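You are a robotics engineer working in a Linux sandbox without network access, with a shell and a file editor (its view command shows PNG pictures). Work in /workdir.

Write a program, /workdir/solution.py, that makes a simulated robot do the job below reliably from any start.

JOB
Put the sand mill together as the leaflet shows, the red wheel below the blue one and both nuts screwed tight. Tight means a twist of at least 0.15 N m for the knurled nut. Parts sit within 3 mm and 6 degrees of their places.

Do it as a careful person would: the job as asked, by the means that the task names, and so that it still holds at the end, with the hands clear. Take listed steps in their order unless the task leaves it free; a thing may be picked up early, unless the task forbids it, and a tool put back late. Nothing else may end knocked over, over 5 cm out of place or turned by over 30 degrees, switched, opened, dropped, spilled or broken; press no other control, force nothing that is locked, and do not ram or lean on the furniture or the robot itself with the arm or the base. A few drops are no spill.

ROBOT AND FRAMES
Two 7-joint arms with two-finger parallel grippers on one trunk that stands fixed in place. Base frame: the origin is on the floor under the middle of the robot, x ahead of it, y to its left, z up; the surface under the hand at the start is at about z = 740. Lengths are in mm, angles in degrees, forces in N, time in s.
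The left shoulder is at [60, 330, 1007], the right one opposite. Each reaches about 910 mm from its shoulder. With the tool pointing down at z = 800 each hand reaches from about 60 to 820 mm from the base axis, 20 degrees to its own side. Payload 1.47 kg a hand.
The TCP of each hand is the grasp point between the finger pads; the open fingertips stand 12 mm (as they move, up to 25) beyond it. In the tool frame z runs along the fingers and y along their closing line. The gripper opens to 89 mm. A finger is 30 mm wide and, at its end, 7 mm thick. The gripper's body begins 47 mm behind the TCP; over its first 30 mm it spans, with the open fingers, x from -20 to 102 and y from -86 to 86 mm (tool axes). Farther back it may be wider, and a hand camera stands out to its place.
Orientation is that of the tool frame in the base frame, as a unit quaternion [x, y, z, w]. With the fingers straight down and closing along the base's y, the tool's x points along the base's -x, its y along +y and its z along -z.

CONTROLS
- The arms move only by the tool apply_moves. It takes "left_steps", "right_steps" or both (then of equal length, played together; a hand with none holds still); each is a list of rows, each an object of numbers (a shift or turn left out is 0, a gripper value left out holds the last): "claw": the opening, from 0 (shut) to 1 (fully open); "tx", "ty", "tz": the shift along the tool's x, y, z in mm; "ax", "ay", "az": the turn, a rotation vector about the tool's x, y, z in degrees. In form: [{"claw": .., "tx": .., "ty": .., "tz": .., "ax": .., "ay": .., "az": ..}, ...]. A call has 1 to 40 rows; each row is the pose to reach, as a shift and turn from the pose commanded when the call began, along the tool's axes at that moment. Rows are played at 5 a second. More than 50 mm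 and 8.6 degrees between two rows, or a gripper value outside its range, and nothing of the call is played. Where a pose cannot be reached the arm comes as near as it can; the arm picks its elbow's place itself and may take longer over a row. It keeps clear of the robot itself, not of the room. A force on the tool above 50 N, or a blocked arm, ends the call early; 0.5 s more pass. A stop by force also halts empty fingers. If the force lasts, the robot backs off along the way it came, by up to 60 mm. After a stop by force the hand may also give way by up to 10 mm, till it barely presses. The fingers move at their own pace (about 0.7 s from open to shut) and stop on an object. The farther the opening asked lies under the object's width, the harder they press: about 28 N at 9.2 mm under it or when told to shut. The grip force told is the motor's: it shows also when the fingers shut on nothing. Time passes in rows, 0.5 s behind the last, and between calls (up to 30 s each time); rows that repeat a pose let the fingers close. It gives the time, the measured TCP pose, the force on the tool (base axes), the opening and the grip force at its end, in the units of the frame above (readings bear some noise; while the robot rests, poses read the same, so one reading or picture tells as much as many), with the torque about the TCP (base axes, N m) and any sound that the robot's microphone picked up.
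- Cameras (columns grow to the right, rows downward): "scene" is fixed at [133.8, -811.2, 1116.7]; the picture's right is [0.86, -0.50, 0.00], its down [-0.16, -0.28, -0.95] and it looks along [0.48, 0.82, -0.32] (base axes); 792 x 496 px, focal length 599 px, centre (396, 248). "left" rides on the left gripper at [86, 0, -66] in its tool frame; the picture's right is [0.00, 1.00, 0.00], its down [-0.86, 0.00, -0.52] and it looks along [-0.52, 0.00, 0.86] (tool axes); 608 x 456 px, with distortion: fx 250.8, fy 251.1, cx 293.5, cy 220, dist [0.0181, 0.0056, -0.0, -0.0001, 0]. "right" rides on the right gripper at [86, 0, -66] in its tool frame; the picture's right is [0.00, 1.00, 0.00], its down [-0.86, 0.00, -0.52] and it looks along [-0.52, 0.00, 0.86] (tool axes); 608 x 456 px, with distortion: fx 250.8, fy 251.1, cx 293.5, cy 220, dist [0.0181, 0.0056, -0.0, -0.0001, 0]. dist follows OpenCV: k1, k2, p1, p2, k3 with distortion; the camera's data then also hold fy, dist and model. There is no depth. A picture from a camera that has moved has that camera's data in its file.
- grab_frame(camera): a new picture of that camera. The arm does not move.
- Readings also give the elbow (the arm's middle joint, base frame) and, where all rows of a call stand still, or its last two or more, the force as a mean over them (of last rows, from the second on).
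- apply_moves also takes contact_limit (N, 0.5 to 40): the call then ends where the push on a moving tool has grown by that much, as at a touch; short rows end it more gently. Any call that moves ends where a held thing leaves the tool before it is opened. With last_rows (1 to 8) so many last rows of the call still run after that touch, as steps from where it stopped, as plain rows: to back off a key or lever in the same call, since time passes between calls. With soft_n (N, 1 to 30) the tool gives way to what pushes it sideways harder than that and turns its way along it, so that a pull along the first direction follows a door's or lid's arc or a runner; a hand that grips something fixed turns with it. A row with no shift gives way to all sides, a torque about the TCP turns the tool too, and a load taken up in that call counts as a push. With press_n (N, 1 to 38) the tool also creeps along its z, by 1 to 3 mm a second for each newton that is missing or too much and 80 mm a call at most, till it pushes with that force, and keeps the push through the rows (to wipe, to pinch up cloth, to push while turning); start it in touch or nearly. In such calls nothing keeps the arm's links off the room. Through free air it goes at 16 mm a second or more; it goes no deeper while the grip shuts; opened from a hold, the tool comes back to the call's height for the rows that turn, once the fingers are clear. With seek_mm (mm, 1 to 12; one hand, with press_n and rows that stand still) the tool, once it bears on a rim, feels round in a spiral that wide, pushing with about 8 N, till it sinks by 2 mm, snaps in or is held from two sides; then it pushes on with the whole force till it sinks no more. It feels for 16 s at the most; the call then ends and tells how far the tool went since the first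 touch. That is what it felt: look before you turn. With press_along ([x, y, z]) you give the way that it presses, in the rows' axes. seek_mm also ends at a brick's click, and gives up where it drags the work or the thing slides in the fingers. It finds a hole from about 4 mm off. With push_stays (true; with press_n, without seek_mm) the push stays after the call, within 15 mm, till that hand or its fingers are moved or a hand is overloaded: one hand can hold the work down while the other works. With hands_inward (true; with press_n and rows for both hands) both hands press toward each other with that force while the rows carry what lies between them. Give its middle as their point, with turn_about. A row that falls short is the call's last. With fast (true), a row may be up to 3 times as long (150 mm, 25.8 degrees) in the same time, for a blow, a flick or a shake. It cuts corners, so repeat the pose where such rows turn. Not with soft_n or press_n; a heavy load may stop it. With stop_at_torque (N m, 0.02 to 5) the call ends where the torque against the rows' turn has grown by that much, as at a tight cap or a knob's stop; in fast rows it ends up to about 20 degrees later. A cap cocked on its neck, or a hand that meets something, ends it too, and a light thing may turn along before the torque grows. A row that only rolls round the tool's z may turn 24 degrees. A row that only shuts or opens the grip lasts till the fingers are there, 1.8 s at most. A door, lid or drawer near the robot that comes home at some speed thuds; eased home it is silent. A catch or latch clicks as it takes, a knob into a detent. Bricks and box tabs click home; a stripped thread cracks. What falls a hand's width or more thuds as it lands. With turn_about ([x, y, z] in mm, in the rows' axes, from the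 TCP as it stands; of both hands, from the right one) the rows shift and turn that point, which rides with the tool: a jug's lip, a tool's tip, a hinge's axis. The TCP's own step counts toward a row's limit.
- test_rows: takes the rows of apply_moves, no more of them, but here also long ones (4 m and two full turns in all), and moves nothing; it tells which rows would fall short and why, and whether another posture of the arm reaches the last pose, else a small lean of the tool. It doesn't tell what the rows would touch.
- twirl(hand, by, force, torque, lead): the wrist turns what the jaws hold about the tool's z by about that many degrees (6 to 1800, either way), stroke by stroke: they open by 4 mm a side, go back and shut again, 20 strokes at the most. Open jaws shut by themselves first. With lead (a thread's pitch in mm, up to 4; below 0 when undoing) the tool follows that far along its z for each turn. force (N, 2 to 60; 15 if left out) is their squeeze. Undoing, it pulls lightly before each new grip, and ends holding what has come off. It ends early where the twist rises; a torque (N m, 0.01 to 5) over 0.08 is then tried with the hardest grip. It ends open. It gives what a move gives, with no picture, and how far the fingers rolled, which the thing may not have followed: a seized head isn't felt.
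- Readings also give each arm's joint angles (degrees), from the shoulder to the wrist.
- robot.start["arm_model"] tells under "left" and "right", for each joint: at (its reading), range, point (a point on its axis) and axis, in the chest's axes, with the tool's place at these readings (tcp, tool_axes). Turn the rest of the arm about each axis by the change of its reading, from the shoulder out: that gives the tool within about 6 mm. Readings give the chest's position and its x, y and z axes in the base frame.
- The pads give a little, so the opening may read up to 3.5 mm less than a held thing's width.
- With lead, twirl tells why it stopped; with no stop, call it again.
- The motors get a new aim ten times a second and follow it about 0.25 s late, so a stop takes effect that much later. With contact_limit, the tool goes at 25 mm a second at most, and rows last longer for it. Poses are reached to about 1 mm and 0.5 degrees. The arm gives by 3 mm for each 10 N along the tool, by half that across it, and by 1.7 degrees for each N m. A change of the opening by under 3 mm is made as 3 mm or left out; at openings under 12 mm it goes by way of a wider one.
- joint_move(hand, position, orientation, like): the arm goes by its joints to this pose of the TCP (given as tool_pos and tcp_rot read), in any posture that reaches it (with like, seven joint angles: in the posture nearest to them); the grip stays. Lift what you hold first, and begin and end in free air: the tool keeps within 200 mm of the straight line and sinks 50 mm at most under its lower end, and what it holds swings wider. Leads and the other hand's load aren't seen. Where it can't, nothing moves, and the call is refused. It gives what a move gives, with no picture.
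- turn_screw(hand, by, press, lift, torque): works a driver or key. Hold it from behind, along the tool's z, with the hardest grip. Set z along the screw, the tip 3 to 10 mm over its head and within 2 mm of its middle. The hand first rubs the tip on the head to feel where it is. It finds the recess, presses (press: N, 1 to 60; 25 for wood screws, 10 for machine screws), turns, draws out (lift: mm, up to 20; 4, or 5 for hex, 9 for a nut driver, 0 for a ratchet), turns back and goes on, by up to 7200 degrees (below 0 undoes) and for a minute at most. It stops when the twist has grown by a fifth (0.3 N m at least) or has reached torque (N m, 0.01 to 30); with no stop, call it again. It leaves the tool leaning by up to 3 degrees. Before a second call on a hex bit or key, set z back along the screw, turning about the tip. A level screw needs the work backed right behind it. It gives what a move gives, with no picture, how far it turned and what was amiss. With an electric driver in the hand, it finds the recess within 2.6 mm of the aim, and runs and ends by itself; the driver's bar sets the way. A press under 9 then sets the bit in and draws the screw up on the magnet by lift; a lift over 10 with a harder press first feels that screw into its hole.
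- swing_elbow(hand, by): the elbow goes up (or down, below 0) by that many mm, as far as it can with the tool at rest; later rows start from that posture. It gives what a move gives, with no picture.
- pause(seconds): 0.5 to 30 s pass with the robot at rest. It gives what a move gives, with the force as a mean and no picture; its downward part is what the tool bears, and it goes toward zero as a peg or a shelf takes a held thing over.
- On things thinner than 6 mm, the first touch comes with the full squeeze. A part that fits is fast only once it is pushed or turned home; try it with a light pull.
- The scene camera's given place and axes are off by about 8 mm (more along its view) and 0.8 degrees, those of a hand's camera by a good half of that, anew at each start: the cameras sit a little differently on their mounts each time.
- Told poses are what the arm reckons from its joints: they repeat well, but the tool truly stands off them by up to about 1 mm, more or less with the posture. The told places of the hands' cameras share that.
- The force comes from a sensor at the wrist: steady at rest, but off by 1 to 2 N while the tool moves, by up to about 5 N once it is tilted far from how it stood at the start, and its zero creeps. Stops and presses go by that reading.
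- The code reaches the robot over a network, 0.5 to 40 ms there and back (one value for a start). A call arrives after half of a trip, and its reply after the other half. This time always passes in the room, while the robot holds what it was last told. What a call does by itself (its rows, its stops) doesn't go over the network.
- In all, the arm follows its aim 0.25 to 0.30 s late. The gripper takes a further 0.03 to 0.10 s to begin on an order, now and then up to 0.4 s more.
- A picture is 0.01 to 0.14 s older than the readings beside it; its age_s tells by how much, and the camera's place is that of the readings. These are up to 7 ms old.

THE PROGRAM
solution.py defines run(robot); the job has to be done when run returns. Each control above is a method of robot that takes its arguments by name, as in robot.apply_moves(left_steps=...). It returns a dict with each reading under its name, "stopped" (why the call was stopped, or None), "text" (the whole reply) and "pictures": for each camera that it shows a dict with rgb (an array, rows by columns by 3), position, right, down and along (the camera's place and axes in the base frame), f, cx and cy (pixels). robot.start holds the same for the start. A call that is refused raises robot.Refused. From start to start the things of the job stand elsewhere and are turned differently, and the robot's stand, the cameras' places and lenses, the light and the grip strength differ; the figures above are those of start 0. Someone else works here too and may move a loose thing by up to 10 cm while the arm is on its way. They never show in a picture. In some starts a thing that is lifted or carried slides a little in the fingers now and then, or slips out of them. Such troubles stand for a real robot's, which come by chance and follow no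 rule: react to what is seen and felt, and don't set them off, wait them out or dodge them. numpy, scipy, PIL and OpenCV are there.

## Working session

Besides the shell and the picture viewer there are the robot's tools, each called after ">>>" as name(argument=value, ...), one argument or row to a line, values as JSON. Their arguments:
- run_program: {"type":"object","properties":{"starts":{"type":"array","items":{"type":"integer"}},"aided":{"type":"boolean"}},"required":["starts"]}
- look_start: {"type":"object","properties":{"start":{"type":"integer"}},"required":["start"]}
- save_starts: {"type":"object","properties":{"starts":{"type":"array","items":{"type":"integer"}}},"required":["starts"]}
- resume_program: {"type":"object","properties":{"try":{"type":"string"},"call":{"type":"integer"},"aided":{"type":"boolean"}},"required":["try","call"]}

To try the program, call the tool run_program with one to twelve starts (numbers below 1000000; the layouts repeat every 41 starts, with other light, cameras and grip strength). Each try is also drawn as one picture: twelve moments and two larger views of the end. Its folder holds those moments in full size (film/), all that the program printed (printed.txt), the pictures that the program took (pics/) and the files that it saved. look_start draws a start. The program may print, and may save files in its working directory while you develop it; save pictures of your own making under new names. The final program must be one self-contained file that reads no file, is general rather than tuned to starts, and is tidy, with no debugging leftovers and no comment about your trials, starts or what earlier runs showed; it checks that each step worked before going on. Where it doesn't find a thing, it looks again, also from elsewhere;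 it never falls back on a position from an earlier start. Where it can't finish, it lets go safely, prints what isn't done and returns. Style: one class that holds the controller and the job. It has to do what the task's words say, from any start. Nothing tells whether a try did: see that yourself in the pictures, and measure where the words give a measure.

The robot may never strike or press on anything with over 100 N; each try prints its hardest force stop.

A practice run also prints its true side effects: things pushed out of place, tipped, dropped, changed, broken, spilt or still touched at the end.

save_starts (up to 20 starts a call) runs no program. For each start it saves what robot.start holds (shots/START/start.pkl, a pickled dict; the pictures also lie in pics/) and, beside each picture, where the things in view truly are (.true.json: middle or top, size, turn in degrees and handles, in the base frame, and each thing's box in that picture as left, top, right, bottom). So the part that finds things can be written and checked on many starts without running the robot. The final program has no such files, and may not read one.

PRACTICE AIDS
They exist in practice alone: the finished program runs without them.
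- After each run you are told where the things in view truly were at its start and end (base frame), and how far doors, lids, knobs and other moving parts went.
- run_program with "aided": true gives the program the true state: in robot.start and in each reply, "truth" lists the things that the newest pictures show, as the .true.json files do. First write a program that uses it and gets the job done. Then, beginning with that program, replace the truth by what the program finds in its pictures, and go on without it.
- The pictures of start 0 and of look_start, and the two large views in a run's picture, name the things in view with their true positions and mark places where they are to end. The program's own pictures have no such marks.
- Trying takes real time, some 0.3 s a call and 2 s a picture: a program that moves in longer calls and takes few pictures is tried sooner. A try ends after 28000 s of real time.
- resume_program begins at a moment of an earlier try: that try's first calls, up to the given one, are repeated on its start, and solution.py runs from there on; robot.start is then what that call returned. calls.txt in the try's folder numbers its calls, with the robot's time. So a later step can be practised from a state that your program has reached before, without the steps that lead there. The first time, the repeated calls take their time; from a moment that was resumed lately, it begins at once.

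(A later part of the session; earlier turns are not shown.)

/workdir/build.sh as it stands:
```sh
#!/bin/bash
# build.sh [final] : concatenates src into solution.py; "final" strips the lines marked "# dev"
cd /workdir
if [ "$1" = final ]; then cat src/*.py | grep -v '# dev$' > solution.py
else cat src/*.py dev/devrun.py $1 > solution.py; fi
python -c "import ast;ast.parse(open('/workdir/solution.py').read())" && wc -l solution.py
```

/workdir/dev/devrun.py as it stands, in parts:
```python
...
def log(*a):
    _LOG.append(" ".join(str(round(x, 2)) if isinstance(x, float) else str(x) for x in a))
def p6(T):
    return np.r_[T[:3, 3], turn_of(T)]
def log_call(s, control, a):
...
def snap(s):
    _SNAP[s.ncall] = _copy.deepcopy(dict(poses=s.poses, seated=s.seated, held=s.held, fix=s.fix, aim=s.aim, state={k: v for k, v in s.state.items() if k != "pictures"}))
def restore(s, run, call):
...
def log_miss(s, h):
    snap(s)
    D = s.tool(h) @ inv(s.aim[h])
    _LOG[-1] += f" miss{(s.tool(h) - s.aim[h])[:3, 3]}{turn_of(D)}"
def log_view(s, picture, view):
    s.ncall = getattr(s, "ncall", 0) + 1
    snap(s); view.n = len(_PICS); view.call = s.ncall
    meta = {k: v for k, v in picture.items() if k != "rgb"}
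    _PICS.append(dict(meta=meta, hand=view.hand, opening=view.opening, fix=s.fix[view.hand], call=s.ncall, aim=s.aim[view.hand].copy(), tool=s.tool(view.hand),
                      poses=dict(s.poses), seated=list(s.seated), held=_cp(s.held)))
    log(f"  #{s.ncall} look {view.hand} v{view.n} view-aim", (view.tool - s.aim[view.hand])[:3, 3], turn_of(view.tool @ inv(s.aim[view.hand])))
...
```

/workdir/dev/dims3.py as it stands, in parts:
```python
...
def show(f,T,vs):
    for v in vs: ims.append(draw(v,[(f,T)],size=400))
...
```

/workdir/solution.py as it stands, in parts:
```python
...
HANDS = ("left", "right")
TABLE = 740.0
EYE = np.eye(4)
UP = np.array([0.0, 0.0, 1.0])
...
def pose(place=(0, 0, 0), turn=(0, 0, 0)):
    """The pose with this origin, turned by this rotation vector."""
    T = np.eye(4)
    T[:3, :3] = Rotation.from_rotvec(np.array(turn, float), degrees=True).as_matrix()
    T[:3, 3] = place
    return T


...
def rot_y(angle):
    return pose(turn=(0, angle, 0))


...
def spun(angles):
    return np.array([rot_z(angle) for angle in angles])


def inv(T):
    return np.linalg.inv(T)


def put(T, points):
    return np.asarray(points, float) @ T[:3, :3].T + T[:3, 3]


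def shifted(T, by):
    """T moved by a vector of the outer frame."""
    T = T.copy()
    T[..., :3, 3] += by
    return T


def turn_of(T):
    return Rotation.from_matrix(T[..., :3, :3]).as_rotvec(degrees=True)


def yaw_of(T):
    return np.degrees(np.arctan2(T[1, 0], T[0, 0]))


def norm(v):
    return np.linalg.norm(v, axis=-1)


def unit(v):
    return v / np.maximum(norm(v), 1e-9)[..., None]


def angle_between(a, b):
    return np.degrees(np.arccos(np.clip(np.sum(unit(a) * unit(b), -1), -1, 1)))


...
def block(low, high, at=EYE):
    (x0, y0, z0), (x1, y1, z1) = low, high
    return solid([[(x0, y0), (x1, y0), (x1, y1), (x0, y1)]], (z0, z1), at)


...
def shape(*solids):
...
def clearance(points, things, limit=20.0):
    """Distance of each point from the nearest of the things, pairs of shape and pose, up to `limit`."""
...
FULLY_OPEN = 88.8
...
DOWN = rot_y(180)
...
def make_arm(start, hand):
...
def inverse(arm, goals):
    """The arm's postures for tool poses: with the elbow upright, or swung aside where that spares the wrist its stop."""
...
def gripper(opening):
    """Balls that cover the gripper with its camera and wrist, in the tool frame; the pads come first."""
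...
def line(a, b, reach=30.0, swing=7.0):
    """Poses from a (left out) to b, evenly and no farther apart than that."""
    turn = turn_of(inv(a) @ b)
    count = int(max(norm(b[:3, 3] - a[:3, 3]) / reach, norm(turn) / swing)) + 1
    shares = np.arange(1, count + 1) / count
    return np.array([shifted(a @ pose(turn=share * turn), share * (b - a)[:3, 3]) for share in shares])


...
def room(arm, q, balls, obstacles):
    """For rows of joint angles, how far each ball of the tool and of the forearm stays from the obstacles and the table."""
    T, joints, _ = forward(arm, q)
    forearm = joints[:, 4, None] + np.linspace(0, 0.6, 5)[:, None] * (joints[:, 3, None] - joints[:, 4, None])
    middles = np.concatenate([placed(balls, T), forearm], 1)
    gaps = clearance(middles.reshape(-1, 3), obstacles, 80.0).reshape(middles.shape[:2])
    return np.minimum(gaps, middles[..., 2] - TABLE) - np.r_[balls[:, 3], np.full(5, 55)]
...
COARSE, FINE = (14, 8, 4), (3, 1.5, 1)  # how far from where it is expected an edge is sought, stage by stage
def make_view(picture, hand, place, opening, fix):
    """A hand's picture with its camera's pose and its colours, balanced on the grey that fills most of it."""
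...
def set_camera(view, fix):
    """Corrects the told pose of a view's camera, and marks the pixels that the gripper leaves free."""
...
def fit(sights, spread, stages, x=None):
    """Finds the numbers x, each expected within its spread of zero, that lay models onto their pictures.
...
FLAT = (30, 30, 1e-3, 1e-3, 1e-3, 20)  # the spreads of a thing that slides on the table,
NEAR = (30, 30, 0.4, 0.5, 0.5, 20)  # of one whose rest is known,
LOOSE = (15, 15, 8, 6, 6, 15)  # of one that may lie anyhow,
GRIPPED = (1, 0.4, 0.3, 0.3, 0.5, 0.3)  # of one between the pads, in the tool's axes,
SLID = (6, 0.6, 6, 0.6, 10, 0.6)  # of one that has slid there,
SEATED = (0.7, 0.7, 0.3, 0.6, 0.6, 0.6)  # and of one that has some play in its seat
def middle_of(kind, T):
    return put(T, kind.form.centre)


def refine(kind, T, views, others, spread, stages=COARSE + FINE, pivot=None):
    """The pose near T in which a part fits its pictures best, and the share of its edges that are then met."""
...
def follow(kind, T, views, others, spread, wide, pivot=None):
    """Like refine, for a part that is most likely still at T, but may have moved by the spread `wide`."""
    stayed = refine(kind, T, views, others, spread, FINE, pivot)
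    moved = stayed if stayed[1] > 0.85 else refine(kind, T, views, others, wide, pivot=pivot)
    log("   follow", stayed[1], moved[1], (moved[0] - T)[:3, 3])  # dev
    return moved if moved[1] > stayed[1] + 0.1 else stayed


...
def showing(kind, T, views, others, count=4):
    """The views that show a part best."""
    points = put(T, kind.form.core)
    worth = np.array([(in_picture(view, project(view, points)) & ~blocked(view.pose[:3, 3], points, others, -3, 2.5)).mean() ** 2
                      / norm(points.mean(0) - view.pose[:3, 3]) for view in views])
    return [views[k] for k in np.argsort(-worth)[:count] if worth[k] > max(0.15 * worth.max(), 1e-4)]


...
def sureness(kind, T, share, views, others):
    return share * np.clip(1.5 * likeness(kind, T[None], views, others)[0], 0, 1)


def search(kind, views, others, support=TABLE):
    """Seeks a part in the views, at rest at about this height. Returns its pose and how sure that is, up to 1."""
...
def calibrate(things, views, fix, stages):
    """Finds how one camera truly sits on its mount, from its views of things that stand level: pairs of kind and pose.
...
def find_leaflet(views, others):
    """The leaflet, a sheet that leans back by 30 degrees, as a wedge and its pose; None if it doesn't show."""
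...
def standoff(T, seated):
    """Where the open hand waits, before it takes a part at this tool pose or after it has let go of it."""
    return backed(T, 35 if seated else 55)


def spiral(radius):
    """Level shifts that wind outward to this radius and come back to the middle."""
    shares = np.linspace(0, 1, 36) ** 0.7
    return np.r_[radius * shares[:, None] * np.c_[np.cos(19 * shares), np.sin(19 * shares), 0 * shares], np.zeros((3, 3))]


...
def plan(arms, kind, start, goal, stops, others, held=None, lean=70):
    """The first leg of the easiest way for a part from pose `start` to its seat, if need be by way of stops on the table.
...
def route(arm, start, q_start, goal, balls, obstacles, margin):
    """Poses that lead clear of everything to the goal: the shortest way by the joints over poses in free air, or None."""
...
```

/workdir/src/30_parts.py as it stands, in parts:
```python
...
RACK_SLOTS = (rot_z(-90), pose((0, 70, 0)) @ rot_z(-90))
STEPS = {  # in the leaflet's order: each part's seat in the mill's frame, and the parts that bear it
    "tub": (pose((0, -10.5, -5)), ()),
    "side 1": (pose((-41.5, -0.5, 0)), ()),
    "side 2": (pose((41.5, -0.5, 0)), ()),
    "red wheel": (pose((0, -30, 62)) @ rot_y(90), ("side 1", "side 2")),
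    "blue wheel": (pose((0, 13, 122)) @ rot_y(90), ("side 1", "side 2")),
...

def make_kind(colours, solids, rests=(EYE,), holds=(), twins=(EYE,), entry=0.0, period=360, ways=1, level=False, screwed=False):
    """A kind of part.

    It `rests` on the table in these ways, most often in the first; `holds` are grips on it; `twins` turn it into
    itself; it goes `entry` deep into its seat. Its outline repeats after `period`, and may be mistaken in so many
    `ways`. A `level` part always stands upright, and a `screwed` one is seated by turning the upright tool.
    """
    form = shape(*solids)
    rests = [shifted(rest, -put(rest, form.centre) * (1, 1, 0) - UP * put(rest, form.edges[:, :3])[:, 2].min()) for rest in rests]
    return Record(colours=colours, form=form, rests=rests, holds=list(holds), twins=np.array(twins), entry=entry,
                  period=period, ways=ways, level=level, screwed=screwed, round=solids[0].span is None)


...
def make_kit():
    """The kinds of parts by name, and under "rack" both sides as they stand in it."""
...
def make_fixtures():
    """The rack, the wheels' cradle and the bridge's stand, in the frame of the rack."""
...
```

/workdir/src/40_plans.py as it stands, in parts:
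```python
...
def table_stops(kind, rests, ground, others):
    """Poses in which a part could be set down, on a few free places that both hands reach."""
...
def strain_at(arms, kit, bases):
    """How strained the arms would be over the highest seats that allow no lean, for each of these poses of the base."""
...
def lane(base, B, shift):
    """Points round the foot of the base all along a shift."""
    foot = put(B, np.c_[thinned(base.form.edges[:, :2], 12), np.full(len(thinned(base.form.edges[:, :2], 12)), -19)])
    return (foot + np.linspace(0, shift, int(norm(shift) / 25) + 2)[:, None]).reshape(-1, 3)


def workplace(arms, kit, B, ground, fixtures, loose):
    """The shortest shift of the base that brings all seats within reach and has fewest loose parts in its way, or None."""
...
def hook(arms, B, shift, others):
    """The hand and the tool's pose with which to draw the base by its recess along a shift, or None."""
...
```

```bash
cd /workdir && cat > src/50_job.py <<'E'
# ---------------------------------------------------------------- the controller and the job

PARKED = (300, 500, 1090, -50)  # x, y, z and yaw of the left hand; the right hand's are mirrored
SURVEYS = (((400, 400, 1070, -20), (540, 400, 1070, -70), (620, 220, 1070, -40), (590, 110, 1070, 20), (420, 130, 1070, 0)),
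           ((340, 470, 1100, 70), (560, 500, 1060, 120), (630, 300, 1070, 180), (560, 30, 1070, 110), (350, 60, 1090, 150)))
LEAD_IN = 5.0  # how far a nut sinks over its stud before the thread takes
TIGHT = 0.25  # N m


def require(condition, trouble):
    if not condition:
        raise RuntimeError(trouble)


class SandMill:
    def __init__(self, robot):
        self.robot = robot
        self.state = dict(robot.start)
        self.kit = make_kit()
        self.arms = {hand: make_arm(robot.start, hand) for hand in HANDS}
        self.aim = {hand: self.tool(hand) for hand in HANDS}
        self.fix = {hand: np.zeros(6) for hand in HANDS}
        self.fixtures = [(shape(block((200, -900, TABLE), (1200, 900, 1010))), EYE)]  # until the table has been seen
        self.ground = None
        self.poses = {}
        self.seated = []
        self.tight = []
        self.held = None
        self.setbacks = 0

    def kind(self, name):
        return self.kit[name.split()[0]]

    def seat(self, name):
        return self.poses["base"] @ STEPS[name][0]

    def obstacles(self, *left_out):
        return self.fixtures + [(self.kind(name).form, T) for name, T in self.poses.items() if name not in left_out]

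    def set_mill(self, T):
        self.poses["base"] = pose((*T[:2, 3], self.poses["base"][2, 3]), (0, 0, yaw_of(T)))
        self.poses.update({name: self.seat(name) for name in self.seated})

    # ------------------------------------------------------------ moving

    def call(self, control, **arguments):
        self.state.update(getattr(self.robot, control)(**arguments))
        log_call(self, control, arguments)  # dev
        held = self.held
        if held and self.opening(held.hand) < held.hold.width - 4.5:
            self.held, self.aim = None, {hand: self.tool(hand) for hand in HANDS}
            raise RuntimeError(f"the {held.name} has slipped out of the fingers")
        return self.state["stopped"]

    def tool(self, hand):
        return pose(self.state[hand + "_tool_pos"], Rotation.from_quat(self.state[hand + "_tcp_rot"]).as_rotvec(degrees=True))

    def opening(self, hand):
        return float(np.clip(round(self.state[hand + "_grip_width"]), 0, FULLY_OPEN))

    def spot(self, hand, x, y, z, yaw):
        side = self.arms[hand].side
        return pose((x, side * y, z), (0, 0, side * yaw)) @ DOWN

    def play(self, hand, poses, opening=None, **options):
        """Leads a hand through the poses, one a row. Returns why it was stopped, if it was."""
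        steps = inv(self.aim[hand]) @ np.array(poses)
        rows = [dict(zip(("tx", "ty", "tz", "ax", "ay", "az"), map(float, values))) for values in np.c_[steps[:, :3, 3], turn_of(steps)]]
        if opening is not None:
            rows[0]["claw"] = float(np.clip(opening / FULLY_OPEN, 0, 1))
        stopped = self.call("apply_moves", **{hand + "_steps": rows}, **options)
        self.aim[hand] = poses[-1]
        log_miss(self, hand)  # dev
        if stopped or "press_n" in options or norm((self.tool(hand) - self.aim[hand])[:3, 3]) > 1.3:
            self.aim[hand] = self.tool(hand)
        snap(self)  # dev
        return stopped

    def move(self, hand, goal, reach=12.0, **options):
        return self.play(hand, line(self.aim[hand], goal, reach), **options)

    def press(self, hand, poses, force):
        """Leads a hand through the poses while it presses straight down."""
        self.play(hand, poses, press_n=force, press_along=(-self.aim[hand][2, :3]).tolist())

    def jaws(self, hand, opening):
        self.play(hand, [self.aim[hand]] * 2, opening)

    def swing(self, hand, goal):
        """Goes straight by the joints to a pose, into the posture that the plans are made for."""
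        q = inverse(self.arms[hand], goal[None])[0][0]
        stopped = self.call("joint_move", hand=hand, position=goal[:3, 3].tolist(),
                            orientation=Rotation.from_matrix(goal[:3, :3]).as_quat().tolist(), like=q.tolist())
        self.aim[hand] = self.tool(hand) if stopped else goal
        log_miss(self, hand)  # dev
        require(not stopped, stopped)

    def go(self, hand, goal):
        """Takes a hand, with what it holds, round all things to a pose."""
        balls = gripper(self.opening(hand))
        if self.held and self.held.hand == hand:
            cloud = put(inv(self.held.hold.tool), self.kind(self.held.name).form.cloud)
            balls = np.vstack([balls, np.c_[cloud, np.ones(len(cloud))]])
        for margin in (20, 9, 3):
            stops = route(self.arms[hand], self.aim[hand], self.state[hand + "_joint angles"], goal, balls, self.obstacles(), margin)
            if stops is not None:
                for stop in stops:
                    self.swing(hand, stop)
                return
        raise RuntimeError(f"the {hand} hand has no free way")

    def park(self, hand):
        if norm((self.aim[hand] - self.spot(hand, *PARKED))[:3, 3]) > 10:
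            self.go(hand, self.spot(hand, *PARKED))

    def travel(self, hand, goal):
        """Like go, once the other hand has made way."""
        self.park(HANDS[hand == HANDS[0]])
        self.go(hand, goal)

    def wake(self):
        for hand in HANDS:
            self.move(hand, shifted(self.aim[hand], UP * max(1100 - self.aim[hand][2, 3], 0)), 30, opening=FULLY_OPEN)
            self.swing(hand, self.spot(hand, *PARKED))

    # ------------------------------------------------------------ looking

    def look(self, hand):
        picture = self.robot.grab_frame(camera=hand)["pictures"][hand]
        view = make_view(picture, hand, self.tool(hand)[:3, 3], self.opening(hand), self.fix[hand])
        log_view(self, picture, view)  # dev
        return view

    def free_hands(self):
        return [hand for hand in HANDS if not (self.held and self.held.hand == hand)]

    def survey(self, stops):
        """Pictures of the whole table."""
        views = []
        for hand in self.free_hands():
            for stop in stops:
                self.travel(hand, self.spot(hand, *stop))
                views.append(self.look(hand))
        return views

    def study(self, hand, point, away, leans=(0, -20, 20)):
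        """Pictures of a point from up to three sides, with the tool so far away."""
        poses = np.array([pose(point, (0, 0, yaw)) @ rot_y(lean) @ pose((0, 0, away)) @ DOWN for lean in leans for yaw in range(0, 360, 20)])
        q, strain = inverse(self.arms[hand], poses)
        usable = (strain < 0.6) & (room(self.arms[hand], q, gripper(self.opening(hand)), self.obstacles()).min(1) > 20)
        poses, rolls, views = poses[usable], q[usable, 6], []
        if len(poses):
            for k in sorted({np.abs(rolls - roll).argmin() for roll in (-120, 0, 120)}, key=lambda k: -self.arms[hand].side * rolls[k]):
                self.travel(hand, poses[k])
                views.append(self.look(hand))
        return views

    def adjust(self, hand, views, guesses, stages):
        """Finds how a hand's camera sits on its mount. Of several guesses at the things in view, the best one is returned."""
        views = [view for view in views if view.hand == hand]
        self.fix[hand], poses, share = max((calibrate(guess, views, self.fix[hand], stages) for guess in guesses), key=lambda found: found[2])
        for view in views:
            set_camera(view, self.fix[hand])
        log("adjust", hand, self.fix[hand], p6(poses[0]), share)  # dev
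        return poses

    def find_scene(self, views):
        """Finds the base, the rack with the sides and the leaflet, and sets the cameras right by them. Tells if it did."""
        base, rack = self.kit["base"], self.kit["rack"]
        B, sure = search(base, views, [])
        log("found base", sure)  # dev
        if sure < 0.15:
            return False
        for hand in HANDS:
            B, = self.adjust(hand, views, [[(base, B @ turn)] for turn in spun((0, 90, 180, 270))], (20,) + COARSE + FINE)
        R, sure = search(rack, views, [(base.form, B)])
        log("found rack", sure)  # dev
        if sure < 0.25:
            return False
        for hand in HANDS:
            B, R = self.adjust(hand, views, [[(base, B), (rack, R)]], FINE)
        fixtures = [(form, R) for form in make_fixtures()]
        leaflet = find_leaflet(views, fixtures + [(base.form, B), (rack.form, R)])
        if leaflet:
            self.fixtures = fixtures + [leaflet]
            self.poses = {"base": B, "side 1": R @ RACK_SLOTS[0], "side 2": R @ RACK_SLOTS[1]}
        return bool(leaflet)

    def find_parts(self, views, supports):
        """Seeks the parts whose places aren't known, at rest at about these heights over the table. Tells if all are known."""
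        for name in SOUGHT:
            if name not in self.poses and not (self.held and self.held.name == name):
                T, sure = max((search(self.kind(name), views, self.obstacles(), TABLE + support) for support in supports), key=lambda found: found[1])
                log("found", name, T is not None and p6(T), sure)  # dev
                if sure > 0.35:
                    self.poses[name] = T
        return len(self.poses) + bool(self.held) > len(STEPS)

    def explore(self):
        views = []
        for stops in SURVEYS:
            views += self.survey(stops)
            if (self.poses or self.find_scene(views)) and self.find_parts(views, (0, 18)):
                break
        require(self.poses, "the base, the sides or the leaflet can't be made out")
        self.ground = cv2.convexHull(np.vstack([put(T, form.cloud)[:, :2] for form, T in self.obstacles()]).astype(np.float32))
        for hand in HANDS[::-1]:
            views += self.study(hand, self.poses["base"][:3, 3], 105)
            self.poses["base"], = self.adjust(hand, views, [[(self.kit["base"], self.poses["base"])]], FINE)

    def sight_mill(self, views, hiding=()):
        """Sets the mill's pose to what the views show. Tells whether it shows near where it was."""
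        start = self.poses["base"]
        pairs = [(name, view, self.obstacles(name) + list(hiding)) for name in ["base"] + self.seated for view in views]

        def sights(x):
            moved = start @ pose(x[:3], x[3:]) @ inv(start)
            return [(self.kind(name), moved @ self.poses[name], view, view.pose, others) for name, view, others in pairs]

        x, share = fit(sights, (5, 5, 0.3, 0.05, 0.05, 3), FINE)
        if share < 0.8:
            x, share = max((x, share), fit(sights, (15, 15, 0.3, 0.05, 0.05, 10), COARSE + FINE), key=lambda found: found[1])
        log("  mill", x, share)  # dev
        if share > 0.55:
            self.set_mill(start @ pose(x[:3], x[3:]))
        return share > 0.55

    def sight_seat(self, name, view, hiding):
        """The pose of a part's seat, going by the parts that bear it."""
        require(self.sight_mill([view], hiding), "the mill isn't where it was")
        seat, shifts = self.seat(name), []
        for bearer in STEPS[name][1]:
            T, share = refine(self.kind(bearer), self.poses[bearer], [view], self.obstacles(bearer) + hiding, SEATED, FINE)
            log("  bearer", bearer, (T @ inv(self.poses[bearer]) @ seat - seat)[:3, 3], share)  # dev
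            if share > 0.6:
                shifts.append((T @ inv(self.poses[bearer]) @ seat - seat)[:3, 3])
        return shifted(seat, np.mean(shifts or [0], 0))

    def sight_grip(self, view):
        """Sets the hold to how the part sits between the pads in a view. Returns the part's shape and pose."""
        kind, hold = self.kind(self.held.name), self.held.hold
        T, share = follow(kind, view.tool @ inv(hold.tool), [view], [], GRIPPED, SLID, view.tool)
        log("  grip", p6(inv(view.tool) @ T @ hold.tool), share)  # dev
        hold.tool = inv(T) @ view.tool
        return kind.form, T

    def sight_seated(self, name, views):
        """Tells whether a part sits in its seat; if it shows elsewhere, it counts as loose again."""
        kind, seat = self.kind(name), self.seat(name)
        T, share = follow(kind, seat, views, self.obstacles(name), SEATED, LOOSE)
        shift = norm(middle_of(kind, T) - middle_of(kind, seat))
        turn = angle_between(T[:3, 2], seat[:3, 2]) if kind.round else norm(turn_of(T @ inv(seat)))
        log("  placed", name, middle_of(kind, T) - middle_of(kind, seat), turn, share)  # dev
        if share > 0.5 and (shift > 3 or turn > 5):
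            self.seated.remove(name)
            self.poses[name] = T
        return name in self.seated

    def find_mill(self, views):
        """Finds the mill anew, wherever it stands."""
        base, before = self.kit["base"], self.poses["base"]
        B, _ = search(base, views, self.fixtures)
        if B is not None:
            near = showing(base, B, views, self.fixtures)
            self.set_mill(max((refine(base, B @ turn, near, [], FLAT) for turn in spun((0, 90, 180, 270))), key=lambda found: found[1])[0])
            if self.sight_mill(near):
                return True
        self.set_mill(before)
        return False

    def review(self):
        """Looks over the table again, till the mill and all loose parts are found."""
        views = []
        for stops in SURVEYS:
            views += self.survey(stops)
            if not (self.sight_mill(showing(self.kit["base"], self.poses["base"], views, self.fixtures)) or self.find_mill(views)):
                continue
            for name in [name for name in self.poses if name in STEPS and name not in self.seated]:
                kind, T = self.kind(name), self.poses.pop(name)
                near = showing(kind, T, views, self.obstacles())
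                T, share = refine(kind, T, near, self.obstacles(), NEAR, FINE)
                log("review", name, share, sureness(kind, T, share, near, self.obstacles()))  # dev
                if not near or (share > 0.6 and sureness(kind, T, share, near, self.obstacles()) > 0.2):
                    self.poses[name] = T
            if self.find_parts(views, (0, 18)):
                return
        self.find_parts(views, range(20, 220, 25))

    # ------------------------------------------------------------ handling

    def way_for(self, name, aside=()):
        """The next leg of a part's way to its seat, or to a free place away from the shapes `aside`."""
        kind, others = self.kind(name), self.obstacles(name)
        start = self.aim[self.held.hand] @ inv(self.held.hold.tool) if self.held else self.poses[name]
        whim = min(self.setbacks, 3)
        leg = None if aside else plan(self.arms, kind, start, self.seat(name), [], others, self.held, whim)
        for rests in (kind.rests[:1], kind.rests):
            if leg is None or leg.effort > 16:
                stops = table_stops(kind, rests, self.ground, others + list(aside))
                leg = plan(self.arms, kind, start, None if aside else self.seat(name), stops, others, self.held, whim)
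        require(leg, f"no hand can bring the {name} to its seat")
        log("plan", name, leg.hand, leg.effort, p6(leg.start @ leg.hold.tool), p6(leg.end @ leg.hold.tool), leg.seated)  # dev
        return leg

    def take(self, name, leg):
        kind, hand, hold = self.kind(name), leg.hand, leg.hold
        if self.opening(hand) > hold.width + TAKING:
            self.jaws(hand, hold.width + TAKING)
        self.travel(hand, standoff(leg.start @ hold.tool, False))
        T, share = follow(kind, leg.start, [self.look(hand)], self.obstacles(name), NEAR, NEAR)
        log("  sight", p6(T)[:3] - p6(leg.start)[:3], turn_of(T @ inv(leg.start)), share)  # dev
        require(share > 0.55, f"the {name} isn't where it was")
        self.poses[name] = T
        if norm((T - leg.start)[:3, 3]) > 6:
            return
        self.move(hand, standoff(T @ hold.tool, False), opening=hold.width + TAKING)
        require(not self.move(hand, T @ hold.tool, 30, contact_limit=6), f"something is in the way of the {name}")
        self.jaws(hand, hold.width - 11)
        require(abs(self.state[hand + "_grip_width"] - hold.width) < 3, f"the {name} isn't between the pads")
        self.held = Record(name=name, hand=hand, hold=Record(**vars(hold)))
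        del self.poses[name]
        stopped = self.move(hand, shifted(self.aim[hand], (kind.entry + LIFT) * UP))
        require(not stopped, stopped)
        self.sight_grip(self.look(hand))

    def release(self, T):
        """Lets go of the held part, which has the pose T, and draws back."""
        hand, width = self.held.hand, self.held.hold.width
        self.poses[self.held.name], self.held = T, None
        self.jaws(hand, width + LETTING_GO)
        self.draw_back(hand)

    def draw_back(self, hand):
        goal = standoff(self.aim[hand], True)
        for _ in range(2):
            if norm((goal - self.aim[hand])[:3, 3]) > 2:
                self.move(hand, goal)

    def set_down(self, leg):
        hand, hold = leg.hand, self.held.hold
        self.travel(hand, shifted(leg.end @ hold.tool, LIFT * UP))
        self.sight_grip(self.look(hand))
        self.move(hand, shifted(leg.end @ hold.tool, 8 * UP))
        self.move(hand, shifted(leg.end @ hold.tool, -4 * UP), 3, contact_limit=4)
        require((self.tool(hand) - leg.end @ hold.tool)[2, 3] < 4, f"something lies where the {self.held.name} was to be set down")
        self.release(leg.end)

    def mount(self, name, leg):
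        """Brings the held part over its seat, lines it up by sight, and lowers it in."""
        kind, hand, hold = self.kind(name), leg.hand, self.held.hold
        twin = inv(self.seat(name)) @ leg.end
        self.travel(hand, shifted(leg.end @ hold.tool, (kind.entry + LIFT) * UP))
        for _ in range(4):
            view = self.look(hand)
            seat = self.sight_seat(name, view, [self.sight_grip(view)]) @ twin
            over = shifted(seat @ hold.tool, (kind.entry + 6) * UP)
            log("  off", (over - view.tool)[:3, 3], turn_of(over @ inv(view.tool)))  # dev
            if norm((over - view.tool)[:3, 3]) < 2:
                break
            self.move(hand, shifted(over, UP * max(view.tool[2, 3] - over[2, 3], 0) * (norm((over - view.tool)[:2, 3]) > 5)))
        home = shifted(seat @ hold.tool, (kind.entry - LEAD_IN) * kind.screwed * UP)
        self.play(hand, np.r_[[over], line(over, shifted(home, -4 * UP), 3)], contact_limit=6)
        for radius in (2, 3.5):
            log("  short", (self.tool(hand) - home)[2, 3])  # dev
            if (self.tool(hand) - home)[2, 3] > 2.2:
                self.press(hand, [shifted(self.aim[hand], step) for step in spiral(radius)], 6)
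        if (self.tool(hand) - home)[2, 3] > 2.2:
            self.move(hand, shifted(self.aim[hand], UP * (over[2, 3] + 10 - self.aim[hand][2, 3])))
            raise RuntimeError(f"the {name} doesn't go home")
        if kind.screwed:
            self.poses[name], self.held = seat, None
            self.seated.append(name)
            self.screw(name, hand)
        else:
            self.release(seat)
            self.seated.append(name)
        view = self.look(hand)
        require(self.sight_mill([view]) and self.sight_seated(name, [view]), f"the {name} doesn't sit right")

    def screw(self, name, hand):
        """Turns a nut that is between the fingers till it is tight, and draws back."""
        for _ in range(5):
            stopped = self.call("twirl", hand=hand, by=1800, force=15, lead=1.0, torque=TIGHT)
            self.aim[hand] = self.tool(hand)
            if stopped:
                break
        if stopped and "torque asked for" in stopped:
            self.tight.append(name)
        self.draw_back(hand)

    def fetch_base(self):
        """Draws the base nearer if its seats lie out of reach; what lies in its way is first put aside. Tells if it had to."""
        base, B = self.kit["base"], self.poses["base"]
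        if strain_at(self.arms, self.kit, B[None])[0] < 1:
            return False
        loose = {name: (self.kind(name).form, T) for name, T in self.poses.items() if name != "base"}
        shift = workplace(self.arms, self.kit, B, self.ground, self.fixtures, loose.values())
        require(shift is not None, "there is no place for the base within reach")
        log("shift", shift)  # dev
        for name, thing in loose.items():
            if clearance(lane(base, B, shift), [thing]).min() < 6:
                aside = [(base.form, shifted(B, share * shift)) for share in (0.5, 1)]
                self.take(name, self.way_for(name, aside))
                if self.held:
                    self.set_down(self.way_for(name, aside))
                return True
        grasp = hook(self.arms, B, shift, self.obstacles("base"))
        require(grasp, "no hand reaches the base")
        hand, tool = grasp
        self.jaws(hand, HOOK)
        self.travel(hand, standoff(tool, True))
        require(self.sight_mill([self.look(hand)]), "the base isn't where it was")
        tool = self.poses["base"] @ inv(B) @ tool
        self.move(hand, standoff(tool, True))
        self.move(hand, shifted(tool, -4 * UP), 4, contact_limit=4)
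        require((self.tool(hand) - tool)[2, 3] < 1.5, "the fingers have missed the base's recess")
        self.move(hand, shifted(self.aim[hand], 1.2 * UP))
        start = self.aim[hand]
        self.move(hand, shifted(start, shift + 8 * unit(shift)), 8, contact_limit=12)
        self.set_mill(shifted(self.poses["base"], (self.aim[hand] - start)[:3, 3] - 8 * unit(shift)))
        self.move(hand, shifted(self.aim[hand], -4 * unit(shift)))
        self.move(hand, shifted(self.aim[hand], 60 * UP))
        require(self.sight_mill([self.look(hand)]), "the base hasn't followed the hand")
        return True

    # ------------------------------------------------------------ the job

    def inspect(self):
        """Looks at the finished mill from several sides."""
        point = put(self.poses["base"], (0, 0, 130))
        hand = min(HANDS, key=lambda hand: norm(point - self.arms[hand].points[0]))
        views = self.study(hand, point, 170, (50, -50, 35, -35))
        require(self.sight_mill(views), "the mill isn't where it was")
        for name in STEPS:
            require(self.sight_seated(name, views), f"the {name} doesn't sit right")

    def advance(self):
        """Does the next thing that is to be done. Tells whether the mill is finished."""
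        name = self.held.name if self.held else next((name for name in STEPS if name not in self.seated), None)
        if name is None:
            self.inspect()
            return True
        if self.held:
            leg = self.way_for(name)
            self.mount(name, leg) if leg.seated else self.set_down(leg)
        elif self.seated or not self.fetch_base():
            require(name in self.poses, f"the {name} can't be found")
            self.take(name, self.way_for(name))
        return False

    def recover(self):
        """Gets the hands clear after a setback and looks at everything anew."""
        for hand in self.free_hands():
            if self.aim[hand][2, 3] < 1050:
                self.aim[hand] = self.tool(hand)
                self.jaws(hand, self.opening(hand) + LETTING_GO)
                self.draw_back(hand)
        self.review()

    def build(self):
        self.wake()
        self.explore()
        self.work()

    def work(self):
        troubled = False
        while self.setbacks < 6:
            try:
                if troubled:
                    troubled = False
                    self.recover()
                if self.advance():
                    break
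            except (RuntimeError, self.robot.Refused) as trouble:
                print("Setback:", trouble)
                log("SETBACK", trouble)  # dev
                self.setbacks, troubled = self.setbacks + 1, True
        for hand in HANDS:
            self.park(hand)
        print("Seated:", len(self.seated), self.tight)


def run(robot):
    SandMill(robot).build()
E
python - <<'E'
s=open('/workdir/src/30_parts.py').read()
s=s.replace("""

def make_kind""","""
SOUGHT = ("red wheel", "blue wheel", "tub", "bridge", "funnel", "sieve", "side 1", "side 2", "nut 1", "nut 2")  # the plainest first


def make_kind""",1)
open('/workdir/src/30_parts.py','w').write(s)
s=open('/workdir/dev/devrun.py').read()
s=s.replace("fix=s.fix, aim=s.aim,","fix=s.fix, aim=s.aim, ground=s.ground, tight=s.tight,")
open('/workdir/dev/devrun.py','w').write(s)
E
./build.sh; python -m pyflakes solution.py 2>&1 | head
```

```text
1570 solution.py
python3.13: No module named pyflakes
```

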